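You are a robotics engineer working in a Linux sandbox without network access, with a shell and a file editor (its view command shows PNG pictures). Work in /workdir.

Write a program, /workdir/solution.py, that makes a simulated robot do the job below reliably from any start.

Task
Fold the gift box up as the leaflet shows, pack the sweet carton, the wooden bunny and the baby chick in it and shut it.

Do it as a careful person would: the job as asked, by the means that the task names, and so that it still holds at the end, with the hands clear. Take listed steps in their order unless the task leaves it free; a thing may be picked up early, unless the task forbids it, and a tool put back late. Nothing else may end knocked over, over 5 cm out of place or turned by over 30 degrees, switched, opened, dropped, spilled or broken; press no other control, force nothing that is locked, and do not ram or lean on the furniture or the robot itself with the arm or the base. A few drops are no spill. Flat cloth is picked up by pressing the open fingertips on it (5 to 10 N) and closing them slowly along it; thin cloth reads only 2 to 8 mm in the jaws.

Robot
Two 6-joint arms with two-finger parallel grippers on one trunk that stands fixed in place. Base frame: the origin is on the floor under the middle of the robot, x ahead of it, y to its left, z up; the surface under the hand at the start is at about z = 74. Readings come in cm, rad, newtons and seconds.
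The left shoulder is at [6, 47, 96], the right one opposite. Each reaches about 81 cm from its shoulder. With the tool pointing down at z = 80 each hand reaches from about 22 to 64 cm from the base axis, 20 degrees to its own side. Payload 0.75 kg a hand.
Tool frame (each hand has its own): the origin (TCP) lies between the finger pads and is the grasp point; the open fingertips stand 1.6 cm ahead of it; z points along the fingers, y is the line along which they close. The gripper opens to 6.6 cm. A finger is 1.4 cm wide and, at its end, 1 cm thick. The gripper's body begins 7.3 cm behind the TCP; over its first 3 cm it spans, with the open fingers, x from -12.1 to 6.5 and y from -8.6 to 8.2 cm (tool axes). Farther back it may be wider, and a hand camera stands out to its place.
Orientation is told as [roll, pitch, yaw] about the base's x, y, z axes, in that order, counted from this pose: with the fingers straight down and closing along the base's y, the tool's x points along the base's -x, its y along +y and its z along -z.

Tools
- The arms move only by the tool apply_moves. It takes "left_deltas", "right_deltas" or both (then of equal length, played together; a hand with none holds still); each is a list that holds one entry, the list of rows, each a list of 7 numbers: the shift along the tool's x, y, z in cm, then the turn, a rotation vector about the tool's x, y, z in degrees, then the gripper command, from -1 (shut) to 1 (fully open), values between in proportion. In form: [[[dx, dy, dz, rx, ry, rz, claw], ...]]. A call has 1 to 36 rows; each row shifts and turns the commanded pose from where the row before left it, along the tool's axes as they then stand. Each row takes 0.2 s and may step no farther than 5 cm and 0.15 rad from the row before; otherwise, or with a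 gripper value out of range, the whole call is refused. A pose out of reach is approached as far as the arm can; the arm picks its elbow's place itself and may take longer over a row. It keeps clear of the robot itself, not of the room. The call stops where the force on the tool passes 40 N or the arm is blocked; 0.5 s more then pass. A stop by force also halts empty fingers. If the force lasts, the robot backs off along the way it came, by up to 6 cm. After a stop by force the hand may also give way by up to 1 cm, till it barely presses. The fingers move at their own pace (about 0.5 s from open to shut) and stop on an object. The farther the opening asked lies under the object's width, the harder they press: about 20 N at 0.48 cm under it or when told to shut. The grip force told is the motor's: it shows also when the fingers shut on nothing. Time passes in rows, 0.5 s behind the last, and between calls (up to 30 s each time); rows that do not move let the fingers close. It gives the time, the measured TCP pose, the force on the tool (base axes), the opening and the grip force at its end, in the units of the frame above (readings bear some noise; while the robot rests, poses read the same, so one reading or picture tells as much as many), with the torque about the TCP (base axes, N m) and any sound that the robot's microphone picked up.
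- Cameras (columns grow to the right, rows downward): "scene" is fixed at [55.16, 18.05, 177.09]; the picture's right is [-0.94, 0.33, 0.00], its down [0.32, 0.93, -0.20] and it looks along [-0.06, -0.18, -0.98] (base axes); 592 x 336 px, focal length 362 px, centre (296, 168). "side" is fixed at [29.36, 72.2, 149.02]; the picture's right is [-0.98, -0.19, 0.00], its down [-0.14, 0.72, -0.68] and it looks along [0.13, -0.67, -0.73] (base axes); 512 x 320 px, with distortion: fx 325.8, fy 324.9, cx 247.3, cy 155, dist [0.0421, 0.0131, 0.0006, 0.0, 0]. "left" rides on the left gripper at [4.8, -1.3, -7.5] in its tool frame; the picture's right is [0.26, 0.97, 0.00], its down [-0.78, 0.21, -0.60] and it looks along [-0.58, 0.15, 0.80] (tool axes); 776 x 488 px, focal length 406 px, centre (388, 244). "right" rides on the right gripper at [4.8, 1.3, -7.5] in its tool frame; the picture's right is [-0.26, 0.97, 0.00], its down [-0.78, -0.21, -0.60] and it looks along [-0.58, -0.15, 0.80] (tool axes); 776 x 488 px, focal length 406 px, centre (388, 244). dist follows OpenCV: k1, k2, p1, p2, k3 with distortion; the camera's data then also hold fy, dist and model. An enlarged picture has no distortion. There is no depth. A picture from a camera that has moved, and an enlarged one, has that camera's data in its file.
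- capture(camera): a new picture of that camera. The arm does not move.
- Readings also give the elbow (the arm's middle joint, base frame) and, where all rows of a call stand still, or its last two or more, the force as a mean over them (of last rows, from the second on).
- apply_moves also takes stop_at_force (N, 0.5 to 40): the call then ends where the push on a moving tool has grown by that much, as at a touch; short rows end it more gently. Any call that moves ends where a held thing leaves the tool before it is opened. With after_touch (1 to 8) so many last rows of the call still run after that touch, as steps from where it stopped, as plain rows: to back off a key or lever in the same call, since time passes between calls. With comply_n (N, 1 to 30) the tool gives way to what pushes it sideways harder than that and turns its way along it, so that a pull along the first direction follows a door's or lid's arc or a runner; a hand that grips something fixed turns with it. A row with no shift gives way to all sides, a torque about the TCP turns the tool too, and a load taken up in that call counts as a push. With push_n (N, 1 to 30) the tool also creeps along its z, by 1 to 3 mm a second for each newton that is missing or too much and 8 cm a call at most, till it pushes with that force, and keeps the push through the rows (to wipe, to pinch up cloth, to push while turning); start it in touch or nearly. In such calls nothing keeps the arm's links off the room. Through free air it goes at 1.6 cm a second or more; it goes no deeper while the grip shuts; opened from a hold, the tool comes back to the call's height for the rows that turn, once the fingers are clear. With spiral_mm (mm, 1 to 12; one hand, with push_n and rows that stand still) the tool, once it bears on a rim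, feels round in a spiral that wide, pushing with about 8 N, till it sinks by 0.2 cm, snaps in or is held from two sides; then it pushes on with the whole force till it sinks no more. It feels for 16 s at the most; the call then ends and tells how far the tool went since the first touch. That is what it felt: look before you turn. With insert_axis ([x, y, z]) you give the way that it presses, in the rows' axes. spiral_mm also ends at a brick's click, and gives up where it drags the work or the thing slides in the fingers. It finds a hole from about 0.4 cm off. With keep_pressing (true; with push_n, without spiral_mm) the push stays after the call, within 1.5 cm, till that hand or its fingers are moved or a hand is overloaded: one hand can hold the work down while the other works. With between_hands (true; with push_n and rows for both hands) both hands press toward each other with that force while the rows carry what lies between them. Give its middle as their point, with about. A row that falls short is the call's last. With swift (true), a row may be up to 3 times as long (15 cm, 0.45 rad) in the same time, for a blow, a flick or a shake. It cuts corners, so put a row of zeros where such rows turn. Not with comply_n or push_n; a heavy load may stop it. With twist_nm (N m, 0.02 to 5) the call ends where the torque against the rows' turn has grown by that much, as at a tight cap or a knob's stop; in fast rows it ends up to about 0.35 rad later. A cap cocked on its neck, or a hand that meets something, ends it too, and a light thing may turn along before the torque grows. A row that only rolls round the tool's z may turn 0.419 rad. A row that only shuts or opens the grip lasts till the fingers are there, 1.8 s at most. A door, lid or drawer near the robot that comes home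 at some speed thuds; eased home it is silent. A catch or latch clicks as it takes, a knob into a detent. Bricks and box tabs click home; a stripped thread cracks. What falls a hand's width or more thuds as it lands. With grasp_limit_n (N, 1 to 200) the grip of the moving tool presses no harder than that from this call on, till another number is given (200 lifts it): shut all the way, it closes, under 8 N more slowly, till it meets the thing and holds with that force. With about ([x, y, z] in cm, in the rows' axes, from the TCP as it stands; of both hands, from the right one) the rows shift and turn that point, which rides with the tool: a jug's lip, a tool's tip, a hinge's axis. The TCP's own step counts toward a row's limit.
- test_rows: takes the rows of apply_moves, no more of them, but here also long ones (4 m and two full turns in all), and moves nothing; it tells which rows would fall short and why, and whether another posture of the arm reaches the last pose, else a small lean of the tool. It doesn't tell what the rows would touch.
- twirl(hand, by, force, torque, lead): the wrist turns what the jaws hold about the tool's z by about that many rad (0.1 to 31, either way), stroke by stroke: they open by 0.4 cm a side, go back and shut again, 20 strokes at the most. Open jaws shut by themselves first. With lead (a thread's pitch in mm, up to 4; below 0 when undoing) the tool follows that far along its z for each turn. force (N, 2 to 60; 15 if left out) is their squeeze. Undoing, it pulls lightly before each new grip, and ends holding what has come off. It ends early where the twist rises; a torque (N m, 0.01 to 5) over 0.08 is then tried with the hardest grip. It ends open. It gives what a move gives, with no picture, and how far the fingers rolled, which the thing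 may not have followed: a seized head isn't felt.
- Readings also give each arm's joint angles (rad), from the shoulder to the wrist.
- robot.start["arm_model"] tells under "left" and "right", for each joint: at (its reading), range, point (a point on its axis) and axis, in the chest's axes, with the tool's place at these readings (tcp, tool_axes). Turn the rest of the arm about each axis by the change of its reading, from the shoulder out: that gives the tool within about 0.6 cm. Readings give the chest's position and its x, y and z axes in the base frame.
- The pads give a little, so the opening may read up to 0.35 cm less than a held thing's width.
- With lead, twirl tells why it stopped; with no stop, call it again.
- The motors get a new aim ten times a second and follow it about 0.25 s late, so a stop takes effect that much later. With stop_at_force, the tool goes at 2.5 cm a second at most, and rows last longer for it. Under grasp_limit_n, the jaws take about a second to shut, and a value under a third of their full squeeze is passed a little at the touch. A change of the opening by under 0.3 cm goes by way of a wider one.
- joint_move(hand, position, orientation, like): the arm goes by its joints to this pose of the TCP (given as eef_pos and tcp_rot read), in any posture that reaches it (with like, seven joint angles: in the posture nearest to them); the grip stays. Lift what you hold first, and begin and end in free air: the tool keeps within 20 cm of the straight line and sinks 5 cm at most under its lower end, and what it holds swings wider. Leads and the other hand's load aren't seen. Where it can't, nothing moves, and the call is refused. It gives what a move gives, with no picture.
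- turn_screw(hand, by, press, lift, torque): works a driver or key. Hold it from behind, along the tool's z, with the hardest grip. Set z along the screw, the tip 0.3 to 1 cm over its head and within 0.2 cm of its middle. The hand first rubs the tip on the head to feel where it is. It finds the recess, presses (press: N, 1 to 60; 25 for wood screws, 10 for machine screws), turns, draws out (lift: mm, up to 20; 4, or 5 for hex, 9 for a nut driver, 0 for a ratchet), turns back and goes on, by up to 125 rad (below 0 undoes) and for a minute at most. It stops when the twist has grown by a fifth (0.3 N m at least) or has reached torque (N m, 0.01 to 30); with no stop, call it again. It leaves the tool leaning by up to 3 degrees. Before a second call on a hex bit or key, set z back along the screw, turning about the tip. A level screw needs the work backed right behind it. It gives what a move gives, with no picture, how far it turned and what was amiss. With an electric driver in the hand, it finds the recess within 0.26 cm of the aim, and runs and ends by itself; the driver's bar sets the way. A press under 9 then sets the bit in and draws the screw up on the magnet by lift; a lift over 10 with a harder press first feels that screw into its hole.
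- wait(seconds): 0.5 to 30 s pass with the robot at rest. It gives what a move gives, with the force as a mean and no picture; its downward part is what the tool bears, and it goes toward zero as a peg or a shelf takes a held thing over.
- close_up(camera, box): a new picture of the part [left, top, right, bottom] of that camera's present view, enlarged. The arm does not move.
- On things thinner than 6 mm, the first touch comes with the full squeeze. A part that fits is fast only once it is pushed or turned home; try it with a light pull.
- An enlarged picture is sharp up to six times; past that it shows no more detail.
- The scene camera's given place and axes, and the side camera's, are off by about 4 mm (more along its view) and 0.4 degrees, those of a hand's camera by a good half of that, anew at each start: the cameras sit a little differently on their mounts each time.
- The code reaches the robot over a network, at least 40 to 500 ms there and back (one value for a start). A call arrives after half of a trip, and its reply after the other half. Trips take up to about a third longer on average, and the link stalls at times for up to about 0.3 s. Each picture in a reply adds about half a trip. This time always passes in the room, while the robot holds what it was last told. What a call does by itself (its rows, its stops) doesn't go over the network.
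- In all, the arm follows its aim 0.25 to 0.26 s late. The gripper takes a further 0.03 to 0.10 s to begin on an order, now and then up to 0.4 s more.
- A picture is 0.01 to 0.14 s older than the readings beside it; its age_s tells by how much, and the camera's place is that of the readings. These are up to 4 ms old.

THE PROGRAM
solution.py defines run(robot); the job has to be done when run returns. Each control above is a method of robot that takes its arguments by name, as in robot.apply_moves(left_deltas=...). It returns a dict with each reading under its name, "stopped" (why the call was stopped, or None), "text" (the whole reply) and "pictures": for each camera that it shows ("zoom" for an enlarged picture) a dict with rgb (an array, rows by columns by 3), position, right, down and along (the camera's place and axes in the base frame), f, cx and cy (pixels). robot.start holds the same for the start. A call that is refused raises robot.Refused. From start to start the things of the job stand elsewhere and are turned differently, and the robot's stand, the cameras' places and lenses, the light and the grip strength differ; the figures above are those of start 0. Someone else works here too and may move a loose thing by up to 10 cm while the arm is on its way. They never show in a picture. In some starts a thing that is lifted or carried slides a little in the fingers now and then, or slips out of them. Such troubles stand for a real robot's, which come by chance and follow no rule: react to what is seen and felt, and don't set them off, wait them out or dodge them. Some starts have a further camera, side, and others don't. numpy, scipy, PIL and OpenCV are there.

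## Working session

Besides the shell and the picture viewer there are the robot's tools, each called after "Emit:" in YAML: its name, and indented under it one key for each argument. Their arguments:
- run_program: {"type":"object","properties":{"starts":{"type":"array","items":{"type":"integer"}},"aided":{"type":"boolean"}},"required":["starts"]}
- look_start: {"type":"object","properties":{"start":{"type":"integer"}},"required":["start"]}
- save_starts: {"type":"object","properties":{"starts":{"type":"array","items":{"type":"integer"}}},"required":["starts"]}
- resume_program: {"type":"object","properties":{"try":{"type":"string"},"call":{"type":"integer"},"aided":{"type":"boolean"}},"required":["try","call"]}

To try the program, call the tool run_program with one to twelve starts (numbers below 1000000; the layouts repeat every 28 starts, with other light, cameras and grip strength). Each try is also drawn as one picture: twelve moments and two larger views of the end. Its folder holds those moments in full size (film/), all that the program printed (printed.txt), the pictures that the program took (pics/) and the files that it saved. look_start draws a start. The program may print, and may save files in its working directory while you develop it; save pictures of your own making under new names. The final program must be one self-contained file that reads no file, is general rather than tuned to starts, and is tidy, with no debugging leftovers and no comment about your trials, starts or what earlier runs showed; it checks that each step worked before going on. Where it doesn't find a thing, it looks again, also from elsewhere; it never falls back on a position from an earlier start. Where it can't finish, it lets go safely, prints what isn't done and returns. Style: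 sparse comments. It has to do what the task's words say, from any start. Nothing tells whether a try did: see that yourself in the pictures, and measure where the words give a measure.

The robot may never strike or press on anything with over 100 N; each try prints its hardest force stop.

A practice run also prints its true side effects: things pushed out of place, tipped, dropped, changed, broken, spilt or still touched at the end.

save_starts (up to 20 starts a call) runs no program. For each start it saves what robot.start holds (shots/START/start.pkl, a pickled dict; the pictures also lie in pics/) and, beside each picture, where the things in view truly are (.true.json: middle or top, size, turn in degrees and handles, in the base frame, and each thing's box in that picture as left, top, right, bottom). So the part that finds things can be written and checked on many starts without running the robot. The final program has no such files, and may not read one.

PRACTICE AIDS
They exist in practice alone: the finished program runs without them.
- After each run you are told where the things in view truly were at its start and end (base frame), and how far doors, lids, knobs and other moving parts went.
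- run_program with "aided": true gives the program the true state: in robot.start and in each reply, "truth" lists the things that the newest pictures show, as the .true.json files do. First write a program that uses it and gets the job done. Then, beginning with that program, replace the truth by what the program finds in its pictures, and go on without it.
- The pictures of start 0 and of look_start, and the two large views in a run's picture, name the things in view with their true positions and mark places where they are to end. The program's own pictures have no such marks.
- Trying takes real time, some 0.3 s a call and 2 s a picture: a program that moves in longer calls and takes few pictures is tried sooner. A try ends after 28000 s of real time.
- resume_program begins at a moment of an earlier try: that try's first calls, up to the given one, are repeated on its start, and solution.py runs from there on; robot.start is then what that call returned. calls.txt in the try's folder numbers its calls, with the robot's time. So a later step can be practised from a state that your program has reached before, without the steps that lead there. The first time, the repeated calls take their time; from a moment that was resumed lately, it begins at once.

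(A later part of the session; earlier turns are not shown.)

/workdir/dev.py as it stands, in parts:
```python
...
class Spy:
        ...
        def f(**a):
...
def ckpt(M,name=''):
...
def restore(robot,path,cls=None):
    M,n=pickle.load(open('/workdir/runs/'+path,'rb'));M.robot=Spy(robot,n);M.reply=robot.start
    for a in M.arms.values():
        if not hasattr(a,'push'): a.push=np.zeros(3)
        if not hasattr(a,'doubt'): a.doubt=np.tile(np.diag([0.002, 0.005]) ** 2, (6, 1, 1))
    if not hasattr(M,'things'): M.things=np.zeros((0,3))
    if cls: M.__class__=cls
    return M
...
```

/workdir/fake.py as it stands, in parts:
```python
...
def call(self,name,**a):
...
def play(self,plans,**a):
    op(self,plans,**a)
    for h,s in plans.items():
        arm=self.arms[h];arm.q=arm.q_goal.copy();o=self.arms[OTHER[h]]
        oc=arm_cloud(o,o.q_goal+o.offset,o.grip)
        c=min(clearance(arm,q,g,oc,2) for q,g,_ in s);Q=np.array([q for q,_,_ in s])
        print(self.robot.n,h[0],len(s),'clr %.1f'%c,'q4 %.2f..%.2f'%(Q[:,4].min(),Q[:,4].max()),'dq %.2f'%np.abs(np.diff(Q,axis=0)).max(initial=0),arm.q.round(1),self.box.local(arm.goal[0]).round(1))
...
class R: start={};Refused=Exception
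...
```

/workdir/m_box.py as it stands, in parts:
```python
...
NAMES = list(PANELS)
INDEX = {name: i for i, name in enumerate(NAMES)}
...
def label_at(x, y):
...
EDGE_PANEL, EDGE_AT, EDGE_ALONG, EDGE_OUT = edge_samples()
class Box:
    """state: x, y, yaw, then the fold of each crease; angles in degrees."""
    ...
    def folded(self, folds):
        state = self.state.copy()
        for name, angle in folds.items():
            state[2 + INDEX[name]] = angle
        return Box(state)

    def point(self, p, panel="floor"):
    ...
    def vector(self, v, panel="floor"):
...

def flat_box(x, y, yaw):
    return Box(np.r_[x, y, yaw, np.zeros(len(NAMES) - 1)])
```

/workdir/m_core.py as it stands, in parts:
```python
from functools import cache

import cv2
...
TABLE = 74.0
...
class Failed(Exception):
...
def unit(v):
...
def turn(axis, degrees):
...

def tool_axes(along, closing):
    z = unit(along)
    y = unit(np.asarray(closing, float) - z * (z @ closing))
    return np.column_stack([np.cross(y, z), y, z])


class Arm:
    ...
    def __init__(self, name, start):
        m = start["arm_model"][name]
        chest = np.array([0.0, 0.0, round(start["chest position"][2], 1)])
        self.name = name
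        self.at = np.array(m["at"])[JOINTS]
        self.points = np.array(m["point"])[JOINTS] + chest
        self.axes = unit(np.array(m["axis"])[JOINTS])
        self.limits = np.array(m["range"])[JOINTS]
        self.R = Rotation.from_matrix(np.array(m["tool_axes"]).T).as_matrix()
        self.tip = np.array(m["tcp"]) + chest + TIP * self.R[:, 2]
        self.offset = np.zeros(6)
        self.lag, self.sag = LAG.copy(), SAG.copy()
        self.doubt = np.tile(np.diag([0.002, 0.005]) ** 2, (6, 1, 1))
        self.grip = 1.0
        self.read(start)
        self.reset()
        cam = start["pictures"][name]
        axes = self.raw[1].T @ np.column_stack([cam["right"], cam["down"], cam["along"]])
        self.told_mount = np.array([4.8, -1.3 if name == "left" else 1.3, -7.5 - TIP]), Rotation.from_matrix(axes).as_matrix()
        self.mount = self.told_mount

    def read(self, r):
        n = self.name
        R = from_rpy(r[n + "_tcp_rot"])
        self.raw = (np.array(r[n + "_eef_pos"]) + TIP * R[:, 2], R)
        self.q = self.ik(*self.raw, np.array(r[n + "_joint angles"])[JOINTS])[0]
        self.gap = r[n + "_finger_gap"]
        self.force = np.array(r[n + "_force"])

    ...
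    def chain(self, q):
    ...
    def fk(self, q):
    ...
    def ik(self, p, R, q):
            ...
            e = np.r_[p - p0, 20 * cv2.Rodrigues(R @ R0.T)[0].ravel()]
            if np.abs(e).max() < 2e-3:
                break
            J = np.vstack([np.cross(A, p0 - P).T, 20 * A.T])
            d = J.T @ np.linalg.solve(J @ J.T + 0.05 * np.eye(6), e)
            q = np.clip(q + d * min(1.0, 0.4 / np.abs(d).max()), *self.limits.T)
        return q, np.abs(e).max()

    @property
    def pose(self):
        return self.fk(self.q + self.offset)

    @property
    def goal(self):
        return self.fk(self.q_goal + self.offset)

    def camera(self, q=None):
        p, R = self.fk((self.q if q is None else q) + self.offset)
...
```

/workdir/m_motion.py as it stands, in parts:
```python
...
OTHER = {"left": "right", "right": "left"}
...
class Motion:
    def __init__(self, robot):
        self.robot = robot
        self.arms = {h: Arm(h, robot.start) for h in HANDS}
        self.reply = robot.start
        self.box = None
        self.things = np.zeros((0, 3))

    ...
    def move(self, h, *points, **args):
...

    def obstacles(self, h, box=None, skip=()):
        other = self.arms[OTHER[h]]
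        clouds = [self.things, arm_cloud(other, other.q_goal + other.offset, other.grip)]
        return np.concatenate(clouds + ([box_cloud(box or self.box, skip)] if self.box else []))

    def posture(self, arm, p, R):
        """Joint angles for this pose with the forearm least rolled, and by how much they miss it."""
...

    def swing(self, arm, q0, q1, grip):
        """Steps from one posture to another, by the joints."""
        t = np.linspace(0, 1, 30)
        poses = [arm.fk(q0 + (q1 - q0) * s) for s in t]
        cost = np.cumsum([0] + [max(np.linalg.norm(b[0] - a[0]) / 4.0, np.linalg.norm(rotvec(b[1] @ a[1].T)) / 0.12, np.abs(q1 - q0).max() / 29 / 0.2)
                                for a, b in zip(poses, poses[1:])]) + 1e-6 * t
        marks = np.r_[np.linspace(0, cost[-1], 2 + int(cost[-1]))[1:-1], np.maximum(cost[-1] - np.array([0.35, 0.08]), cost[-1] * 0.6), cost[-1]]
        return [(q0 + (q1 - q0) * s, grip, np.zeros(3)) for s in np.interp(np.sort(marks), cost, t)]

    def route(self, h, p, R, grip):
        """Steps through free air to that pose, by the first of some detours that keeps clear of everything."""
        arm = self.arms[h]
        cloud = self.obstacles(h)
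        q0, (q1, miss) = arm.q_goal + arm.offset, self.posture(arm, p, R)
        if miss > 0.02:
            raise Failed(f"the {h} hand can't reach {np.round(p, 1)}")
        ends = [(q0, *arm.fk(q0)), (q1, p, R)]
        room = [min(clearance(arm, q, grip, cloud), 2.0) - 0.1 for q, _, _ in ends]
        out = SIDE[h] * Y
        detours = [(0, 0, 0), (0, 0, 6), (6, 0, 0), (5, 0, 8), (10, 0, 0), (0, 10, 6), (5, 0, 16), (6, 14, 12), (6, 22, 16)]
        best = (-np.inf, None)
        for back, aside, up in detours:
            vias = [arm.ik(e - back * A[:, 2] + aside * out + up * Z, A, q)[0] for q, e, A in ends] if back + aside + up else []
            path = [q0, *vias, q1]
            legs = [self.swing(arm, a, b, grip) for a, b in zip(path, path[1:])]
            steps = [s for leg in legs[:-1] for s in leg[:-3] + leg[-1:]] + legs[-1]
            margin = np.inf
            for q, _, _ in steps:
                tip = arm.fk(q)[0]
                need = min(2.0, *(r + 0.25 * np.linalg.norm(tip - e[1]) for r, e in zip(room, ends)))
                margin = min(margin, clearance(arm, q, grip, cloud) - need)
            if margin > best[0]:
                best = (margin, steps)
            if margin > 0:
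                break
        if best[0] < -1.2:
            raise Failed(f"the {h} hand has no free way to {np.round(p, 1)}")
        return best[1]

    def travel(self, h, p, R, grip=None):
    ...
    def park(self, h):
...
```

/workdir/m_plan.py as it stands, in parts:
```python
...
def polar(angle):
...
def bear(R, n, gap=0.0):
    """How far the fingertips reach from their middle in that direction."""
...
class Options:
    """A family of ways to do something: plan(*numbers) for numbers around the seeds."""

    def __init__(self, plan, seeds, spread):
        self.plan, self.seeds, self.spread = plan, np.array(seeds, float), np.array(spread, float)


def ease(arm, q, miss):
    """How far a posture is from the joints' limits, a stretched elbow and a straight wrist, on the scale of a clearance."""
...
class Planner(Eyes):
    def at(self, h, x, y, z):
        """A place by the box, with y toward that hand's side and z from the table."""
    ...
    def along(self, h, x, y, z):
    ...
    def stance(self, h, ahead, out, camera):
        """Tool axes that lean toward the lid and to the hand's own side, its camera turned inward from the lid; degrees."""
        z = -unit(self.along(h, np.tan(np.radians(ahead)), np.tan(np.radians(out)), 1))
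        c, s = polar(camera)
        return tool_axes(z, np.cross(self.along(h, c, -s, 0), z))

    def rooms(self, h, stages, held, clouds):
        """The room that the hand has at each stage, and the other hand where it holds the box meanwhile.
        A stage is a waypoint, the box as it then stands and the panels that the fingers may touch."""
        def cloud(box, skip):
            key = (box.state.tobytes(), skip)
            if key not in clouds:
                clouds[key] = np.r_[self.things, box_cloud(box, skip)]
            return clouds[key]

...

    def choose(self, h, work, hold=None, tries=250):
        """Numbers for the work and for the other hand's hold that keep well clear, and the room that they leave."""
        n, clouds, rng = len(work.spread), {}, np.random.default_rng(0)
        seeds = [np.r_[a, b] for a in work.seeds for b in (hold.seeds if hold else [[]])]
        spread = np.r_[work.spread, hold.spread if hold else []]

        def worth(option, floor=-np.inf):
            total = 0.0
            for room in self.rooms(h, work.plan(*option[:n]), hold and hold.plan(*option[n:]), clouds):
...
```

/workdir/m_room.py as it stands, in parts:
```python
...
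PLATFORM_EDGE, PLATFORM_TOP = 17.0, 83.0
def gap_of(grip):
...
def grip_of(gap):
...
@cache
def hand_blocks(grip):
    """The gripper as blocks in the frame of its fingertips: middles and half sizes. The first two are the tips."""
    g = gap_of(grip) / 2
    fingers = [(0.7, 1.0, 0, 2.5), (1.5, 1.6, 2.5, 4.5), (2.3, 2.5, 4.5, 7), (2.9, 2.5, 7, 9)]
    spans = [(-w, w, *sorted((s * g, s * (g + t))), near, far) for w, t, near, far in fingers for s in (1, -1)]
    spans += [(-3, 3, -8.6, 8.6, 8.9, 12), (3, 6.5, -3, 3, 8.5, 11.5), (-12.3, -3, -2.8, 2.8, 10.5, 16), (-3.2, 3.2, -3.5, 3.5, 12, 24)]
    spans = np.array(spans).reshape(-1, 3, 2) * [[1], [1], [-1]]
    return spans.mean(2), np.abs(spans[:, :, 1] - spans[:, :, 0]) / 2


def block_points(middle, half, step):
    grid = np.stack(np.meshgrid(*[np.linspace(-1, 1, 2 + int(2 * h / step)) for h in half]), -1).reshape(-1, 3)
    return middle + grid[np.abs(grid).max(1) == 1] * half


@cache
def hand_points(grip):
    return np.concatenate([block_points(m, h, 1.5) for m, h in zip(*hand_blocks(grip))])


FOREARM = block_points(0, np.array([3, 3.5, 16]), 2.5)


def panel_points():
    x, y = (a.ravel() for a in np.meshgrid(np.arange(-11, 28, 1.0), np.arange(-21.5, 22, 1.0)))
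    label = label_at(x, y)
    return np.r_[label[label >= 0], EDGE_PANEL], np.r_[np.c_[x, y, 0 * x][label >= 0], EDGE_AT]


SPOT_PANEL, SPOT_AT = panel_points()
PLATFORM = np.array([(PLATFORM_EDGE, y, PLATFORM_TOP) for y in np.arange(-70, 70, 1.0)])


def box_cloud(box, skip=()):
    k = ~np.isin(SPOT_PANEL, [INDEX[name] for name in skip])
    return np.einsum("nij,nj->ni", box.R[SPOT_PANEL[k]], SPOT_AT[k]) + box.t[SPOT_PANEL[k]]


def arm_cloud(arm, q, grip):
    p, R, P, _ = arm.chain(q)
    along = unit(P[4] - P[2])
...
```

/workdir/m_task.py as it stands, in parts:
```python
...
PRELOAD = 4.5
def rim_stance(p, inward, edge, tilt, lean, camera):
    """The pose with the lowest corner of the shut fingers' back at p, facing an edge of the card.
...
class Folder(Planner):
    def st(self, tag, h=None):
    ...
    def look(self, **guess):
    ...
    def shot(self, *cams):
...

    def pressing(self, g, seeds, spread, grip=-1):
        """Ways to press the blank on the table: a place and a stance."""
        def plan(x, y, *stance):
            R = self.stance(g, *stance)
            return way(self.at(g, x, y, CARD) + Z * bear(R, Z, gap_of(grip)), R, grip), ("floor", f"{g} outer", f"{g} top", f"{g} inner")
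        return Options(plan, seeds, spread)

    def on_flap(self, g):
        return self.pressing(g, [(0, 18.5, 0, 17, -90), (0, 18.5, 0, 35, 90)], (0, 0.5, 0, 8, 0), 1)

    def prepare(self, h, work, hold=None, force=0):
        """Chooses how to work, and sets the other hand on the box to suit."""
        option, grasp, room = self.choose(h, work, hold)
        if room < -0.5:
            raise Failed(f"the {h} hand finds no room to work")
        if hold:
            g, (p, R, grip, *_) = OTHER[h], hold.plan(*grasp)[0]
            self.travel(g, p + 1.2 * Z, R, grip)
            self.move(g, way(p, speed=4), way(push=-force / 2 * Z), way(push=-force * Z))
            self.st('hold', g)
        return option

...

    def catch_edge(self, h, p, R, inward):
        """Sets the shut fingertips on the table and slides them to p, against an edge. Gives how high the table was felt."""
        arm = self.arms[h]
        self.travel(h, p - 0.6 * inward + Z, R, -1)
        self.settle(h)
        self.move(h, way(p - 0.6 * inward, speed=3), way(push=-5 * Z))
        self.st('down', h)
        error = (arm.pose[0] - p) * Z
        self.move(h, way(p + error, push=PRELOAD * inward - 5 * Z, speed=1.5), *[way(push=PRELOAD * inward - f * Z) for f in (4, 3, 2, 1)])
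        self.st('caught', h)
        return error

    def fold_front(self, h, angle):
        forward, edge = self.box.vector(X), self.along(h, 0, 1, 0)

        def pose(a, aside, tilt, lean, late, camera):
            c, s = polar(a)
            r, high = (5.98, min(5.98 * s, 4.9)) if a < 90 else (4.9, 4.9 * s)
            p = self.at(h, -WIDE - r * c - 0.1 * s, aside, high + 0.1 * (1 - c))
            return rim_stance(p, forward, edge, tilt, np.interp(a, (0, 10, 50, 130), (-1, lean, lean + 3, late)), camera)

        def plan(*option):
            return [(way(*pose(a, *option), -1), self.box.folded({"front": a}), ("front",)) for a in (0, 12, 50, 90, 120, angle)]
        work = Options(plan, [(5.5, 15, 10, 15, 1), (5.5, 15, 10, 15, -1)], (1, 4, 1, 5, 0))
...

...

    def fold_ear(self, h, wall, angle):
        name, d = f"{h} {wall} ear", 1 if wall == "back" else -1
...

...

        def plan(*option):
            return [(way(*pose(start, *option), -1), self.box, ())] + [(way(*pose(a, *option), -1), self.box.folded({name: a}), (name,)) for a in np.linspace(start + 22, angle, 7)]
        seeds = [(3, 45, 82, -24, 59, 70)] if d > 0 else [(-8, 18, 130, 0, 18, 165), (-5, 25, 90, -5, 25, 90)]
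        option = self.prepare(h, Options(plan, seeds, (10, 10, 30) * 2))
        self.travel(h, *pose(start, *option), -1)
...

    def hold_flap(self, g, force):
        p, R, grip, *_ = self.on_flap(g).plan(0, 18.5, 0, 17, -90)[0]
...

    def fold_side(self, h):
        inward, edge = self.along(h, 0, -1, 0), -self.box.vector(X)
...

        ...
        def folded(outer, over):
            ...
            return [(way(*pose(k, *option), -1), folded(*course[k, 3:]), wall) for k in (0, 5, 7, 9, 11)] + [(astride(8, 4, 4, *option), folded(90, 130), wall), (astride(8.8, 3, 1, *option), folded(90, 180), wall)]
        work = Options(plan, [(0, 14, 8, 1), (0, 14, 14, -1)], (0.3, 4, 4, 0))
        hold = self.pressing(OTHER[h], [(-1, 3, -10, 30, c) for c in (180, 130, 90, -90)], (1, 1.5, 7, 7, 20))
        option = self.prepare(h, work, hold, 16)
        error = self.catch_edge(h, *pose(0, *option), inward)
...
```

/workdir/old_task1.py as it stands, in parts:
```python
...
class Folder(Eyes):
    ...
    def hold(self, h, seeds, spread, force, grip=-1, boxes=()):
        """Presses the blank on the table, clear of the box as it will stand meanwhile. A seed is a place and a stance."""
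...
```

```bash
cd /workdir && python - <<'E'
s=open('m_core.py').read()
s=s.replace('''        self.offset = np.zeros(6)
''','''        self.offset = np.zeros(6)
        self.measure()
''')
s=s.replace('''    def read(self, r):''','''    def measure(self):
        tip, _, P, A = self.chain(np.zeros(6))
        self.shoulder, self.sense = P[1], np.sign(A[0, 2])
        self.upper, self.fore, self.hand = (np.linalg.norm(v) for v in (P[2] - P[1], P[4] - P[2], tip - P[4]))
        self.crook = math.atan2(*(P[2] - P[1])[::2])

    def read(self, r):''')
s=s.replace('''    @property
    def pose(self):''','''    def posture(self, p, R):
        """Joint angles for this pose with the elbow up and the wrist bent down, how far it is out of reach, and the elbow."""
        x, y, z = p - self.hand * R[:, 2] - self.shoulder
        r, heading, a, b = math.hypot(x, y), math.atan2(y, x), self.upper, self.fore
        bend = math.acos(min(max((r * r + z * z - a * a - b * b) / (2 * a * b), -1), 1))
        rise = math.atan2(r, z) - math.atan2(b * math.sin(bend), a + b * math.cos(bend))
        ch, sh, c, s = math.cos(heading), math.sin(heading), math.cos(rise + bend), math.sin(rise + bend)
        W = np.array([[ch * c, sh * c, -s], [-sh, ch, 0], [ch * s, sh * s, c]]) @ R
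        q = np.array([self.sense * heading, rise - self.crook, bend + self.crook, self.sense * math.atan2(W[1, 2], W[0, 2]),
                      math.acos(min(W[2, 2], 1)), self.sense * math.atan2(W[2, 1], -W[2, 0])])
        elbow = self.shoulder + a * np.array([ch * math.sin(rise), sh * math.sin(rise), math.cos(rise)])
        return q, max(math.hypot(r, z) - a - b, 0), elbow

    @property
    def pose(self):''')
s=s.replace("from functools import cache\n","import math\nfrom functools import cache\n")
s=s.replace('''def tool_axes(along, closing):
    z = unit(along)
    y = unit(np.asarray(closing, float) - z * (z @ closing))
    return np.column_stack([np.cross(y, z), y, z])''','''def cross(a, b):
    return np.array([a[1] * b[2] - a[2] * b[1], a[2] * b[0] - a[0] * b[2], a[0] * b[1] - a[1] * b[0]])


def tool_axes(along, closing):
    z = along / math.hypot(*along)
    x = cross(closing, z)
    x = x / math.hypot(*x)
    return np.array([x, cross(z, x), z]).T''')
open('m_core.py','w').write(s)

s=open('m_room.py').read()
a=s.index("@cache\ndef hand_blocks")
s=s[:a]+'''@cache
def hand_blocks(grip):
    """The gripper's half y > 0 as blocks in the frame of its fingertips: middles and half sizes. The first four are a finger."""
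    g = gap_of(grip) / 2
    spans = [(-w, w, g, g + t, near, far) for w, t, near, far in [(0.7, 1.0, 0, 2.5), (1.5, 1.6, 2.5, 4.5), (2.3, 2.5, 4.5, 7), (2.9, 2.5, 7, 9)]]
    spans += [(-3, 3, -8.6, 8.6, 8.9, 12), (3, 6.5, -3, 3, 8.5, 11.5), (-12.3, -3, -2.8, 2.8, 10.5, 16), (-3.2, 3.2, -3.5, 3.5, 12, 24)]
    spans = np.array(spans, np.float32).reshape(-1, 3, 2) * np.float32([[1], [1], [-1]])
    return spans.mean(2), np.abs(spans[:, :, 1] - spans[:, :, 0]) / 2


@cache
def hand_points(grip):
    points = []
    for middle, half in zip(*hand_blocks(grip)):
        grid = np.stack(np.meshgrid(*[np.linspace(-1, 1, 2 + int(h)) for h in half]), -1).reshape(-1, 3)
        points.append(middle + grid[np.abs(grid).max(1) == 1] * half)
    points = np.concatenate(points)
    points = points[points[:, 1] >= 0]
    return np.r_[points, points * [1, -1, 1]]


def panel_points():
    x, y = (a.ravel() for a in np.meshgrid(np.arange(-10.5, 28, 1.5), np.arange(-21, 22, 1.5)))
    label = label_at(x, y)
    return np.r_[label[label >= 0], EDGE_PANEL[::2]], np.r_[np.c_[x, y, 0 * x][label >= 0], EDGE_AT[::2]]


SPOT_PANEL, SPOT_AT = panel_points()


def box_cloud(box, touched=()):
    """Points on the card, each with the first block of the hand that has to keep off it."""
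    first = np.where(np.isin(SPOT_PANEL, [INDEX[name] for name in touched]), 3, 0)
    return np.c_[np.einsum("nij,nj->ni", box.R[SPOT_PANEL], SPOT_AT) + box.t[SPOT_PANEL], first].astype(np.float32)


def arm_cloud(arm, p, R, grip):
    elbow, wrist = arm.posture(p, R)[2], p - arm.hand * R[:, 2]
    ring = 3.2 * np.array([(np.cos(a), np.sin(a), 0) for a in np.arange(8) * np.pi / 4]) @ tool_axes(wrist - elbow, Z + 0.01 * X).T
    points = np.r_[hand_points(grip) @ R.T + p, (np.linspace(elbow, wrist, 12)[:, None] + ring).reshape(-1, 3)]
    return np.c_[points, np.zeros(len(points))].astype(np.float32)


def clearance(arm, p, R, grip, cloud, elbow):
    """How near the hand and the forearm come to these points and the platform, and the hand behind its tips to the table."""
    middle, half = hand_blocks(grip)
    local = np.float32(R.T) @ cloud[:, :3].T - np.float32(R.T @ p)[:, None]
    x, y, z = local
    close = x * x + y * y + (z + 11) ** 2 < 280
    d = np.abs(np.array([x[close], np.abs(y[close]), z[close]]) - middle[:, :, None]) - half[:, :, None]
    d = np.sqrt((np.maximum(d, 0) ** 2).sum(1)) + np.minimum(d.max(1), 0)
    near = d[np.arange(len(d))[:, None] >= cloud[close, 3]].min(initial=5.0)
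    low = p + (middle * [1, 0, 1]) @ R.T - (half + middle * Y) @ np.abs(R.T)
    near = min(near, low[1:, 2].min() - TABLE)
    if (np.maximum(low[:, 0] - PLATFORM_EDGE, low[:, 2] - PLATFORM_TOP) < 2).any():
        out = hand_points(grip) @ R.T + p - [PLATFORM_EDGE, 0, PLATFORM_TOP]
        near = min(near, np.maximum(out[:, 0], out[:, 2]).min())
    link = np.float32(R.T @ (elbow - p) + arm.hand * Z)
    z = z + np.float32(arm.hand)
    t = np.clip((x * link[0] + y * link[1] + z * link[2]) / (link @ link), 0, 1)
    return float(min(near, np.sqrt(((x - t * link[0]) ** 2 + (y - t * link[1]) ** 2 + (z - t * link[2]) ** 2).min(initial=1e4)) - 4.0))
'''
open('m_room.py','w').write(s)

s=open('m_motion.py').read()
a=s.index("    def obstacles");b=s.index("    def swing")
s=s[:a]+'''    def obstacles(self, h):
        other = self.arms[OTHER[h]]
        return np.concatenate([self.things, arm_cloud(other, *other.goal, other.grip)] + ([box_cloud(self.box)] if self.box else []))

'''+s[b:]
s=s.replace("self.things = np.zeros((0, 3))","self.things = np.zeros((0, 4), np.float32)")
s=s.replace('''        q0, (q1, miss) = arm.q_goal + arm.offset, self.posture(arm, p, R)
        if miss > 0.02:
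            raise Failed(f"the {h} hand can't reach {np.round(p, 1)}")
        ends = [(q0, *arm.fk(q0)), (q1, p, R)]
        room = [min(clearance(arm, q, grip, cloud), 2.0) - 0.1 for q, _, _ in ends]
''','''        q0, (q1, miss) = arm.q_goal + arm.offset, arm.ik(p, R, arm.posture(p, R)[0])
        if miss > 0.02:
            raise Failed(f"the {h} hand can't reach {np.round(p, 1)}")

        def room_at(q):
            tip, axes, P, _ = arm.chain(q)
            return min(clearance(arm, tip, axes, grip, cloud, P[2]), tip[2] - TABLE), tip

        ends = [(q0, *arm.fk(q0)), (q1, p, R)]
        room = [min(room_at(q)[0], 2.0) - 0.1 for q, _, _ in ends]
''')
s=s.replace('''                tip = arm.fk(q)[0]
                need''','''                near, tip = room_at(q)
                need''')
s=s.replace("margin = min(margin, clearance(arm, q, grip, cloud) - need)","margin = min(margin, near - need)")
open('m_motion.py','w').write(s)

s=open('m_plan.py').read()
s=s.replace("tool_axes(z, np.cross(self","tool_axes(z, cross(self")
a=s.index("        def cloud(box");b=s.index("    def choose")
s=s[:a]+'''        def cloud(box, touched):
            key = (box.state.tobytes(), touched)
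            if key not in clouds:
                clouds[key] = np.r_[self.things, box_cloud(box, touched)]
            return clouds[key]

        arm, other = self.arms[h], self.arms[OTHER[h]]
        rest = (*other.goal, other.grip)
        if held:
            rest, borne = held[0][:3], held[1]
            q, miss, bent = other.posture(*rest[:2])
            yield ease(other, q, miss)
        beside, before = arm_cloud(other, *rest), None
        for (p, R, grip, *_), box, touched in stages:
            q, miss, elbow = arm.posture(p, R)
            yield ease(arm, q, miss) if before is None or np.abs(q - before).max() < 2.5 else -2
            yield clearance(arm, p, R, grip, np.r_[cloud(box, touched), beside], elbow)
            if held:
                yield clearance(other, *rest, cloud(box, borne), bent)
            before = q

'''+s[b:]
open('m_plan.py','w').write(s)
s=open('m_task.py').read().replace('np.cross','cross');open('m_task.py','w').write(s)
s=open('m_box.py').read()
s=s.replace('''        state = self.state.copy()
        for name, angle in folds.items():
            state[2 + INDEX[name]] = angle
        return Box(state)
''','''        state = self.state.copy()
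        for name, angle in folds.items():
            state[2 + INDEX[name]] = angle
        return box_of(tuple(state))
''').replace('''def flat_box(''','''@lru_cache(500)
def box_of(state):
    return Box(state)


def flat_box(''')
open('m_box.py','w').write(s)
s=open('m_core.py').read().replace("import cache","import cache, lru_cache");open('m_core.py','w').write(s)
s=open('dev.py').read()
s=s.replace("    if not hasattr(M,'things'): M.things=np.zeros((0,3))\n","    for a in M.arms.values(): a.measure()\n    if not hasattr(M,'things') or M.things.shape[1]==3: M.things=np.zeros((0,4),np.float32)\n")
open('dev.py','w').write(s)
s=open('fake.py').read()
s=s.replace("oc=arm_cloud(o,o.q_goal+o.offset,o.grip)","oc=arm_cloud(o,*o.goal,o.grip)").replace("clearance(arm,q,g,oc,2)","clearance(arm,*arm.fk(q),round(g,1),oc,arm.chain(q)[2][2])")
open('fake.py','w').write(s)
E
cat > why.py <<'E'
"""patch Planner.choose so that it prints what limits the room"""
import m_task,os
from m_task import *
oc=Planner.choose
def who(self,arm,p,R,grip,box,touched):
    e=arm.posture(p,R)[2];c=box_cloud(box,touched)
    cs={n:clearance(arm,p,R,grip,c[SPOT_PANEL==i],e) for i,n in enumerate(NAMES)}
    cs['env']=clearance(arm,p,R,grip,self.things,e)-.001
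    w=min(cs,key=cs.get);return '%.1f%s'%(cs[w],w.replace('left ','l').replace('right ','r').replace(' ','')) if cs[w]<1.1 else ''
def es(arm,q,miss,*_):
    if miss>.02: return ' X%.1f'%miss
    lim=np.minimum(q-arm.limits[:,0],arm.limits[:,1]-q)
    return (' L%d'%lim.argmin() if lim.min()<.27 else '')+(' q2=%.2f'%q[2] if q[2]<.5 else '')+(' S%.2f'%q[4] if abs(q[4])<.27 else '')
def explain(self,h,stages,held):
    arm=self.arms[h];other=self.arms[OTHER[h]];o=[];rest=(*other.goal,other.grip);head=''
    if held:
        rest,borne=held[0][:3],held[1];head='H'+es(other,*other.posture(*rest[:2]))
    for (p,R,grip,*_),box,touched in stages:
        q,miss,e=arm.posture(p,R)
        c=clearance(arm,p,R,grip,arm_cloud(other,*rest),e);w=who(self,arm,p,R,grip,box,touched)
        hw=who(self,other,*rest,box,borne) if held else ''
        o.append(w+es(arm,q,miss)+(' %.1farm'%c if c<1.1 and c<clearance(arm,p,R,grip,self.things,e) else '')+(' H:'+hw if hw else ''))
    print('      ',head,'|'.join(o))
def choose(self,h,work,hold=None,**k):
    a,b,r=oc(self,h,work,hold,tries=int(os.environ.get('TRIES',250)))
    if r<1: explain(self,h,work.plan(*a),hold and hold.plan(*b))
    return a,b,r
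Planner.choose=choose
E
cat > /tmp/p.py <<'E'
import sys,os,time;sys.path.insert(0,'/workdir');os.chdir('/tmp/fk')
from m_task import *
class R0: start={};Refused=Exception
M=restore(R0(),'030_start5/ck_70.pkl',Folder)
arm=M.arms['left'];q=arm.q;p,R=arm.fk(q);print(q,arm.posture(p,R),arm.chain(q)[2][2]);a=M.arms['right'];print(a.q,a.posture(*a.fk(a.q)))
cl=box_cloud(M.box);print(cl.shape,arm_cloud(arm,p,R,-1).shape);e=arm.posture(p,R)[2]
def T(n,f,k=200):
    t=time.process_time();w=time.time()
    for i in range(k): f()
    print(n,'%.3f ms'%((time.process_time()-t)/k*1e3))
T('clear',lambda:clearance(arm,p,R,-1,cl,e));T('fold',lambda:M.box.folded({'front':3}))
T('posture',lambda:arm.posture(p,R));T('armcloud',lambda:arm_cloud(arm,p,R,-1));T('stance',lambda:M.stance('left',3,4,5));T('rim',lambda:rim_stance(p,X,Y,3,4,1))
E
python /tmp/p.py; time python fake.py | grep -v "^[0-9]" | cut -c1-220
```

```text
[ 0.6   0.48  1.12  0.15  1.42 -0.97] (array([ 0.6 ,  0.48,  1.12,  0.15,  1.42, -0.97]), 0, array([ 21.91,  36.17, 119.77])) [ 21.91  36.16 119.77]
[-0.06 -0.39  2.11  0.06  1.42 -0.36] (array([-0.06, -0.39,  2.11,  0.06,  1.42, -0.36]), 0, array([  0.07, -46.62, 126.01]))
(1040, 4) (716, 4)
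clear 0.210 ms
fold 0.008 ms
posture 0.020 ms
armcloud 0.232 ms
stance 0.074 ms
rim 0.100 ms
   chose left [  5.3  11.    8.3  18.1   1.    2.6  11.6 -21.1  23.  156.6] room 0.5 score -1.4
       H |0.5env|||| H:1.0rfrontear
CKPT  80
   chose left [ 11.1  53.8  82.  -23.6  59.   70. ] room 0.8 score -0.2
        1.1lbackear|||||||0.8lwing
   chose left [ -8.  18. 130.   0.  18. 165.] room 1.0 score -0.1
        1.0lfrontear|||||||1.0front
CKPT  92
   chose right [  3.   43.1  81.7 -26.8  55.9  64.9] room 0.9 score -0.2
        0.9rbackear|||||||
   chose right [ -8.   18.  130.    0.   18.  173.7] room 0.9 score -0.1
        0.9rfrontear|||||||1.0front
CKPT  107
   chose left [ -0.9  13.8  24.6  -1.   -1.3   3.4  -0.5  21.2 157.2] room 0.3 score -4.2
       H L1  H:0.7rfrontear| H:0.7rfrontear| H:0.7rfrontear| H:0.7rfrontear| H:0.7rfrontear|0.9tuck 0.3arm H:0.7rfrontear|0.7front 0.7arm H:0.7rfrontear

CKPT end 122
time [186.70000000000005]
real	0m17.615s
user	0m17.601s
sys	0m0.252s
```

```bash
cd /workdir && python - <<'E'
s=open('m_task.py').read()
s=s.replace('''    def pressing(self, g, seeds, spread, grip=-1):
        """Ways to press the blank on the table: a place and a stance."""
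        def plan(x, y, *stance):
            R = self.stance(g, *stance)
            return way(self.at(g, x, y, CARD)''','''    def pressing(self, g, seeds, spread, grip=-1, limit=6.5):
        """Ways to press the blank on the table: a place and a stance."""
        def plan(x, y, *stance):
            R = self.stance(g, *stance)
            return way(self.at(g, x, min(y, limit), CARD)''').replace("(0, 0.5, 0, 8, 0), 1)","(0, 0.5, 0, 8, 0), 1, 19.5)")
open('m_task.py','w').write(s)
E
cat > tune.py <<'E'
"""offline: capture the Options of an op at given box places and optimise over several seeds"""
import sys,os;sys.path.insert(0,'/workdir');os.chdir('/tmp/fk')
from m_task import *
import why,m_plan
m_plan.log=print
class R0: start={};Refused=Exception
class Got(Exception): pass
def setup(x,y,yaw,folds):
    M=restore(R0(),'007_start5/ck_28.pkl',Folder);M.box=flat_box(x,y,yaw).folded(folds)
    for a in M.arms.values(): a.offset*=0
    return M
def grab(M,f):
    def prep(h,work,hold=None,force=0): raise Got(h,work,hold)
    M.prepare=prep
    try: f(M)
    except Got as e: return e.args
def cma(M,h,work,hold,seed,gens=16,pop=32,pen=.02,rs=0,k=1):
    n=len(work.spread);spread=np.r_[work.spread,hold.spread if hold else []]*k;cl={}
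    R=lambda o:np.array(list(M.rooms(h,work.plan(*o[:n]),hold and hold.plan(*o[n:]),cl)))
    rng=np.random.default_rng(rs);m=np.zeros(len(seed));s=np.ones(len(seed));best=(-1e9,)
    for g in range(gens):
        T=m+s*rng.normal(size=(pop,len(seed)))*(spread>0)
        v=np.array([-(np.maximum(1.3-R(seed+t*spread),0)**2).sum()-pen*t@t for t in T])
        j=np.argsort(-v)[:7]
        if v[j[0]]>best[0]: best=(v[j[0]],seed+T[j[0]]*spread)
        s=.7*s+.3*np.sqrt(((T[j]-m)**2).mean(0));m=T[j].mean(0)
    o=best[1];print('%.1f room %.1f'%(best[0],R(o).min()),o.round(1).tolist(),end='');why.explain(M,h,work.plan(*o[:n]),hold and hold.plan(*o[n:]))
def tune(place,folds,f,seeds=None,**k):
    M=setup(*place,folds);h,work,hold=grab(M,f);print(place)
    for sd in seeds or [np.r_[a,b] for a in work.seeds for b in (hold.seeds if hold else [[]])]: cma(M,h,work,hold,np.array(sd,float),**k)
UP={'back':88,'lid':5};UP2={**UP,'front':88};EARS={**UP2,**{f'{h} {w} ear':88 for h in HANDS for w in('front','back')}}
E
cat > s1.py <<'E'
from tune import *
if sys.argv[1]=='f': tune((40,10,0),UP,lambda M:M.fold_front('left',147))
else: tune((40,10,0),EARS,lambda M:M.fold_side('left'))
E
(python s1.py f > /tmp/o1 & python s1.py s > /tmp/o2; wait; cut -c1-260 /tmp/o1 /tmp/o2)
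```

```text
(40, 10, 0)
-8.0 room -0.4 [5.9, 7.9, 9.7, 18.1, 1.0, 2.2, 7.7, -26.7, 15.4, 187.6]       H  H:0.9rwing|0.2env H:0.9rwing| H:0.9rwing| H:0.9rwing| H:-0.3front| 0.7arm H:-0.4front
-6.8 room -0.2 [6.2, 7.5, 8.8, 17.8, 1.0, 2.5, 7.9, -26.8, 14.9, 184.9]       H  H:0.8rwing|0.3env H:0.8rwing| H:0.8rwing| H:0.8rwing| H:-0.0front| 0.9arm H:-0.2front
-7.4 room -0.4 [4.9, 10.0, 8.0, 18.0, 1.0, 2.5, 6.6, -30.4, 20.0, 184.3]       H |0.4env| H:0.7rfrontear|| H:-0.2front| 0.8arm H:-0.4front
-10.3 room -0.6 [5.3, 14.2, 7.1, 19.7, 1.0, 0.2, 7.0, -26.9, 8.7, -77.0]       H  H:1.0rwing|0.6env H:1.0rwing| H:0.9rfrontear| H:-0.2front| H:-0.6rfrontear| S0.24 H:-0.2front
-6.6 room -0.1 [5.1, 11.2, 9.2, 18.9, -1.0, 2.6, 5.8, -26.9, 16.5, 184.9]       H  H:0.6lid|0.3env H:0.6lid| H:0.6lid| H:0.6lid| H:0.1front| 1.0arm H:-0.1front
-7.1 room -0.3 [5.4, 12.6, 9.5, 22.6, -1.0, 2.4, 7.9, -28.1, 17.0, 186.7]       H  H:1.0rwing|0.2env H:1.0rwing| H:1.0rwing| H:1.0rwing| H:-0.2front| S0.24 H:-0.3front
-7.8 room -0.2 [6.6, 15.1, 8.9, 14.6, -1.0, 2.6, 6.8, -28.3, 20.4, 187.7]       H  H:0.6rwing|0.3env S0.21 H:0.6rwing| H:0.6rwing| H:0.6rwing| H:-0.1front| H:-0.2front
-7.5 room -0.2 [6.1, 6.4, 9.1, 18.1, -1.0, 2.7, 6.5, -29.0, 13.2, -173.9]       H  H:0.9rwing|0.3env H:0.9rwing| H:0.9rwing| H:0.9rwing| 0.8arm H:-0.1front| 0.6arm H:-0.2front
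(40, 10, 0)
-31.4 room -2.0 [-1.1, 16.7, 25.1, 1.0, -0.4, 2.2, -12.6, 32.4, 155.4]       H  H:0.3rfrontear| S0.25 H:0.3rfrontear| S0.26 H:0.3rfrontear| H:0.3rfrontear| H:0.3rfrontear| 0.4arm H:0.3rfrontear|0.4front 0.6arm H:0.3rfrontear
-29.3 room -2.0 [-0.5, 22.3, 32.5, 1.0, 0.5, 3.4, -17.0, 24.8, 163.7]       H  S0.23 H:0.6front| S0.19 H:0.6front| S0.21 H:0.6front| H:0.6front| H:0.6front|0.9front 0.0arm H:0.6front|0.3front 0.2arm H:0.6front
-31.3 room -2.0 [-0.3, 24.7, 18.6, 1.0, -0.3, 2.7, -13.6, 27.8, 140.6]       H  S0.23 H:0.3front| S0.20 H:0.3front| S0.22 H:0.3front| H:0.3front|1.0tuck H:0.3front| 0.5arm H:0.3front| 0.7arm H:0.3front
-32.5 room -2.0 [-0.1, 17.1, 19.9, 1.0, -0.1, 2.5, -21.5, 28.1, -92.1]       H  H:0.1front| S0.25 H:0.1front| H:0.1front| H:0.1front|1.1tuck H:0.1front| 0.5arm H:0.1front| 0.8arm H:0.1front
-8.0 room 0.2 [-0.6, 11.7, 33.3, -1.0, -0.3, 2.4, -11.7, 31.7, 162.2]       H  H:0.4rfrontear| H:0.4rfrontear| H:0.4rfrontear| H:0.4rfrontear| H:0.4rfrontear|0.7front 0.5arm H:0.4rfrontear|0.2front 0.8arm H:0.4rfrontear
-8.0 room 0.2 [-0.7, 15.8, 31.6, -1.0, -0.4, 2.9, -11.7, 30.0, 162.1]       H  H:0.4rfrontear| H:0.4rfrontear| S0.24 H:0.4rfrontear| H:0.4rfrontear| H:0.4rfrontear|0.6tuck 0.4arm H:0.4rfrontear|0.2front 0.5arm H:0.4rfrontear
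-8.9 room 0.3 [-0.4, 14.7, 34.3, -1.0, 0.3, 3.8, -14.9, 23.3, 159.2]       H  H:0.4lid| H:0.4lid| S0.24 H:0.4lid| H:0.4lid| H:0.4lid|0.8front 0.5arm H:0.4lid|0.3front 1.0arm H:0.4lid
-15.5 room -1.2 [0.1, 16.1, 30.9, -1.0, -0.4, 2.4, -10.7, 21.3, -185.4]       H L1  H:0.7lid| H:0.7lid| S0.25 H:0.7lid| H:0.7lid| H:0.7lid|-0.2tuck -1.2arm H:0.7lid|-0.2tuck -1.0arm H:0.7lid
```

```bash
cd /workdir && python - <<'E'
s=open('m_task.py').read()
a=s.index("    def prepare");b=s.index("    def catch_edge")
s=s[:a]+'''    def on_front(self, g):
        """Ways to pinch the standing front wall."""
        def plan(y, out, camera):
            R = turn(self.box.vector(Y), self.box["front"] - 90) @ self.stance(g, 0, out, camera)
            return way(self.box.point([-WIDE - 3.6, SIDE[g] * min(y, 5.5), 0], "front"), R, grip_of(2.4)), ("front",)
        return Options(plan, [(4, 30, 90), (4, 30, -90)], (1, 7, 0), pinch=True)

    def prepare(self, h, work, hold=None, force=0):
        """Chooses how to work, and sets the other hand on the box to suit."""
        option, grasp, room = self.choose(h, work, hold)
        if room < -0.8:
            raise Failed(f"the {h} hand finds no room to work")
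        if hold:
            g, (p, R, grip, *_) = OTHER[h], hold.plan(*grasp)[0]
            back = -4 * R[:, 2] if hold.pinch else 1.2 * Z
            self.travel(g, p + back, R, grip)
            self.move(g, way(p, speed=5), *[way(grip=-1)] * (4 * hold.pinch), way(push=-force / 2 * Z), way(push=-force * Z))
            self.holding[g] = [way(), *[way(grip=grip)] * (3 * hold.pinch), way(p + back, speed=6)]
            self.st('hold', g)
        return option

    holding = {}

    def unhold(self, h):
        if h in self.holding:
            self.move(h, *self.holding.pop(h))

'''+s[b:]
a=s.index("    def fold_front");b=s.index("    def fold_ear")
s=s[:a]+'''    def lift_front(self, h):
        forward, edge = self.box.vector(X), self.along(h, 0, 1, 0)

        def pose(a, aside, tilt, lean, camera):
            c, s = polar(a)
            p = self.at(h, -WIDE - 5.98 * c - 0.1 * s, aside, min(5.98 * s, 4.9))
            return rim_stance(p, forward, edge, tilt, np.interp(a, (0, 10, 50), (-1, lean, lean + 3)), camera)

        def plan(*option):
            return [(way(*pose(a, *option), -1), self.box.folded({"front": a}), ("front",)) for a in (0, 12, 50, 95)]
        work = Options(plan, [(5.5, 12, 9, 1), (5.5, 12, 9, -1)], (1, 3, 1, 0))
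        hold = self.pressing(OTHER[h], [(1, 5, -22, 20, 175)], (0.7, 1.5, 7, 7, 20))
        option = self.prepare(h, work, hold, 16)
        error = self.catch_edge(h, *pose(0, *option), forward)

        def arc(angles, speed):
            return [way(pose(a, *option)[0] + error, pose(a, *option)[1], push=np.interp(a, (30, 70), (PRELOAD, 0)) * (polar(a)[0] * forward - polar(a)[1] * Z), speed=speed) for a in angles]
        self.move(h, *arc((2, 5, 10, 17, 25), 8)); self.st('25', h)
        self.move(h, *arc(np.linspace(33, 100, 9), 6)); self.st('over', h)
        self.call('wait', seconds=5); self.st('held', h); self.shot()
        self.move(h, way(self.at(h, -9, option[0], 5.2), speed=8), way(self.at(h, -9.5, option[0], 7))); self.st('off', h)

    def bend_front(self, h, angle):
        start = self.box["front"] - 22

        def pose(a, aside, *stance):
            R, box = self.stance(h, *stance), self.box.folded({"front": a})
            n = -box.vector(Z, "front")
            return box.point([-WIDE - 4.8, SIDE[h] * aside, 0], "front") + n * (0.1 + bear(R, n)), R

        def plan(*option):
            return [(way(*pose(start, *option), -1), self.box, ())] + [(way(*pose(a, *option), -1), self.box.folded({"front": a}), ("front",)) for a in np.linspace(start + 22, angle, 4)]
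        option = self.prepare(h, Options(plan, [(2.5, -20, 10, 90), (2.5, -20, 10, 150)], (0.5, 6, 8, 20)), self.on_flap(OTHER[h]), 14)
        self.travel(h, *pose(start, *option), -1)
        self.move(h, *[way(*pose(a, *option), speed=6) for a in np.linspace(start, angle, 16)[1:]]); self.st('over', h)
        self.call('wait', seconds=8); self.st('held', h); self.shot()
        self.move(h, *[way(*pose(a, *option), speed=8) for a in np.linspace(angle, 65, 7)[1:]]); self.st('off', h)

'''+s[b:]
s=s.replace("def fold_ear(self, h, wall, angle):","def fold_ear(self, h, wall, angle):").replace("option = self.prepare(h, Options(plan, seeds, (10, 10, 30) * 2))","option = self.prepare(h, Options(plan, seeds, (10, 10, 30) * 2), None if OTHER[h] in self.holding else self.on_front(OTHER[h]), 5)")
a=s.index("    def hold_flap");b=s.index("    def fold_side")
s=s[:a]+s[b:]
s=s.replace('''        work = Options(plan, [(0, 14, 8, 1), (0, 14, 14, -1)], (0.3, 4, 4, 0))
        hold = self.pressing(OTHER[h], [(-1, 3, -10, 30, c) for c in (180, 130, 90, -90)], (1, 1.5, 7, 7, 20))
        option = self.prepare(h, work, hold, 16)''','''        work = Options(plan, [(0, 14, 8, 1), (-0.5, 14, 30, -1)], (0.3, 4, 4, 0))
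        option = self.prepare(h, work, self.on_front(OTHER[h]), 8)''')
open('m_task.py','w').write(s)
s=open('m_plan.py').read()
s=s.replace('''seeds, spread):
        self.plan, self.seeds, self.spread = plan, np.array(seeds, float), np.array(spread, float)''','''seeds, spread, pinch=False):
        self.plan, self.seeds, self.spread, self.pinch = plan, np.array(seeds, float), np.array(spread, float), pinch''')
open('m_plan.py','w').write(s)
E
cat > s1.py <<'E'
from tune import *
if sys.argv[1]=='f':
    tune((40,10,0),UP,lambda M:M.lift_front('left'));tune((40,10,0),{**UP,'front':50},lambda M:M.bend_front('left',147))
    tune((40,10,0),UP2,lambda M:M.fold_ear('left','front',147))
else: tune((40,10,0),EARS,lambda M:M.fold_side('left'));tune((40,10,0),EARS,lambda M:M.fold_side('right'))
E
(python s1.py f > /tmp/o1 & python s1.py s > /tmp/o2; wait; cut -c1-260 /tmp/o1 /tmp/o2)
```

```text
(40, 10, 0)
-1.0 room 0.7 [5.5, 11.0, 6.4, 1.0, 1.9, 7.9, -25.0, 13.7, 182.3]       H  H:1.1lid|0.7env H:1.1lid| H:1.1lid| H:0.9front
-1.0 room 0.7 [5.5, 11.8, 5.7, -1.0, 2.2, 8.2, -26.9, 13.2, 182.8]       H |0.7env|| H:0.9front
(40, 10, 0)
-0.8 room 0.4 [2.1, -22.5, 12.4, 90.0, 0.0, 18.6, 0.0, 17.7, -90.0]       H 0.4env||||
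-0.8 room 0.4 [2.1, -22.5, 12.4, 90.0, 0.0, 18.6, 0.0, 35.7, 90.0]       H 0.4env||||
-1.0 room 0.4 [2.6, -22.5, 12.7, 90.0, 0.0, 18.7, 0.0, 8.8, -90.0]       H 0.4front||||
-1.0 room 0.4 [2.6, -22.5, 12.7, 90.0, 0.0, 18.7, 0.0, 26.8, 90.0]       H 0.4front||||
(40, 10, 0)
-0.1 room 1.2 [-18.2, 6.1, 133.9, -7.9, 8.0, 188.6, 4.5, 31.0, 90.0]       H |||||||
-0.1 room 1.1 [-13.3, 8.0, 152.4, -6.6, 9.6, 191.1, 4.1, 30.4, -90.0]       H 1.1lfrontear|||||||
-0.9 room 0.6 [-16.8, 31.7, 56.2, -17.5, 61.3, 66.8, 4.7, 31.4, 90.0]       H |||||||0.6front
-0.7 room 0.8 [-18.1, 37.9, 39.8, -11.6, 61.8, 76.1, 3.7, 41.1, -90.0]       H |||||||0.8front
(40, 10, 0)
-24.6 room -2.0 [-0.1, 17.4, 13.2, 1.0, 2.3, 42.1, 90.0]       H | S0.25|||-0.1tuck -0.2arm|0.9lwing|0.9lwing
-22.0 room -2.0 [-0.4, 13.8, 19.4, 1.0, 3.0, 34.2, -90.0]       H ||||||
-4.7 room -0.1 [0.2, 9.6, 36.0, -1.0, 2.3, 45.9, 90.0]       H  H:0.8rfrontear| H:0.8rfrontear| H:0.8rfrontear| H:0.8rfrontear| -0.1arm H:0.8rfrontear|1.0tuck H:0.8rfrontear|0.5front H:0.8rfrontear
-1.1 room 0.5 [0.1, 8.7, 35.3, -1.0, 2.9, 35.3, -90.0]       H |||| 0.9arm|0.9tuck|0.5front
(40, 10, 0)
-3.7 room -0.3 [-0.0, 9.2, 17.1, 1.0, 2.3, 43.0, 90.0]       H  H:1.0lfrontear| H:1.0lfrontear| H:1.0lfrontear| H:1.0lfrontear|0.4tuck L1 -0.3arm H:1.0lfrontear| L1 H:1.0lfrontear| H:1.0lfrontear
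-0.3 room 1.1 [-0.3, 13.1, 20.1, 1.0, 3.2, 32.7, -90.0]       H ||||||
-4.9 room -0.6 [0.5, 9.2, 36.2, -1.0, 1.7, 42.4, 90.0]       H || S0.26|| -0.6arm|0.8tuck|0.7tuck
-1.1 room 0.5 [0.1, 6.8, 35.8, -1.0, 3.0, 35.2, -90.0]       H |||| 0.9arm|1.0tuck|0.5front
```

```bash
cd /workdir && python - <<'E'
s=open('m_task.py').read()
s=s.replace("[(5.5, 12, 9, 1), (5.5, 12, 9, -1)], (1, 3, 1, 0)","[(5.5, 11, 8, 1), (5.5, 11, 8, -1)], (1, 3, 0, 0)").replace("[(1, 5, -22, 20, 175)]","[(2, 6.5, -25, 14, 182)]")
s=s.replace("[(2.5, -20, 10, 90), (2.5, -20, 10, 150)]","[(2.2, -22, 12, 90)]")
s=s.replace("[(4, 30, 90), (4, 30, -90)]","[(3, 34, -90), (4, 30, 90)]").replace("[(0, 14, 8, 1), (-0.5, 14, 30, -1)]","[(-0.3, 13, 18, 1), (0.1, 10, 35, -1)]")
s=s.replace("[(-8, 18, 130, 0, 18, 165), (-5, 25, 90, -5, 25, 90)]","[(-15, 8, 135, -7, 9, 185), (-18, 38, 40, -12, 62, 76)]")
open('m_task.py','w').write(s)
E
cat > solution.py <<'E'
import sys; sys.path.insert(0,'/workdir')
from m_task import *
@wrap
def run(robot,H):
    M=H['M']=restore(robot,'030_start5/ck_70.pkl',Folder)
    M.look();M.holding={}
    M.lift_front('left');M.look(front=50);M.unhold('right');ckpt(M)
    assert M.box['front']>30
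    M.bend_front('left',147);M.look(front=88);M.unhold('right');ckpt(M)
    assert M.box['front']>70
    M.fold_ear('left','back',148);M.look(left_back_ear=88)
    M.fold_ear('left','front',152);M.look(left_front_ear=90);M.unhold('right');M.park('right');ckpt(M)
    M.fold_ear('right','back',148);M.look(right_back_ear=88)
    M.fold_ear('right','front',152);M.look(right_front_ear=90)
    M.unhold('left');M.park('left');M.park('right');M.look();ckpt(M);M.shot('side','scene')
    M.fold_side('right');M.look();M.unhold('left');M.park('left');M.park('right');M.look();M.shot('side','scene')
E
time python fake.py | grep -v "^[0-9]" | cut -c1-220
```

```text
   chose left [  5.5  11.1   8.   -1.    2.    6.8 -23.5  15.3 183.3] room 0.5 score -0.4
       H |0.5env||
CKPT  80
   chose left [  2.2 -23.   13.8  90.    0.   18.5   0.   35.2  90. ] room 0.4 score -0.6
       H 0.4front||||
CKPT  87
   chose left [  6.9  46.2  87.  -22.3  59.   70.    3.8  30.   90. ] room 0.9 score -0.1
       H 1.1lbackear|||||||0.9lwing
   chose left [-15.   8. 135.  -7.   9. 185.] room 1.0 score -0.0
CKPT  99
   chose right [  3.   46.1  81.9 -25.3  58.4  68.2   3.1  33.2 -90. ] room 0.9 score -0.2
       H 0.9rbackear|||||||1.1rwing
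   chose right [-15.   8. 135.  -7.   9. 185.] room 1.0 score -0.1
CKPT  113
   chose right [ -0.3  13.   18.    1.    3.   34.  -90. ] room 0.9 score -0.1
       H |||| L1||

CKPT end 128
time [210.59999999999997]
real	0m9.548s
user	0m9.352s
sys	0m0.356s
```

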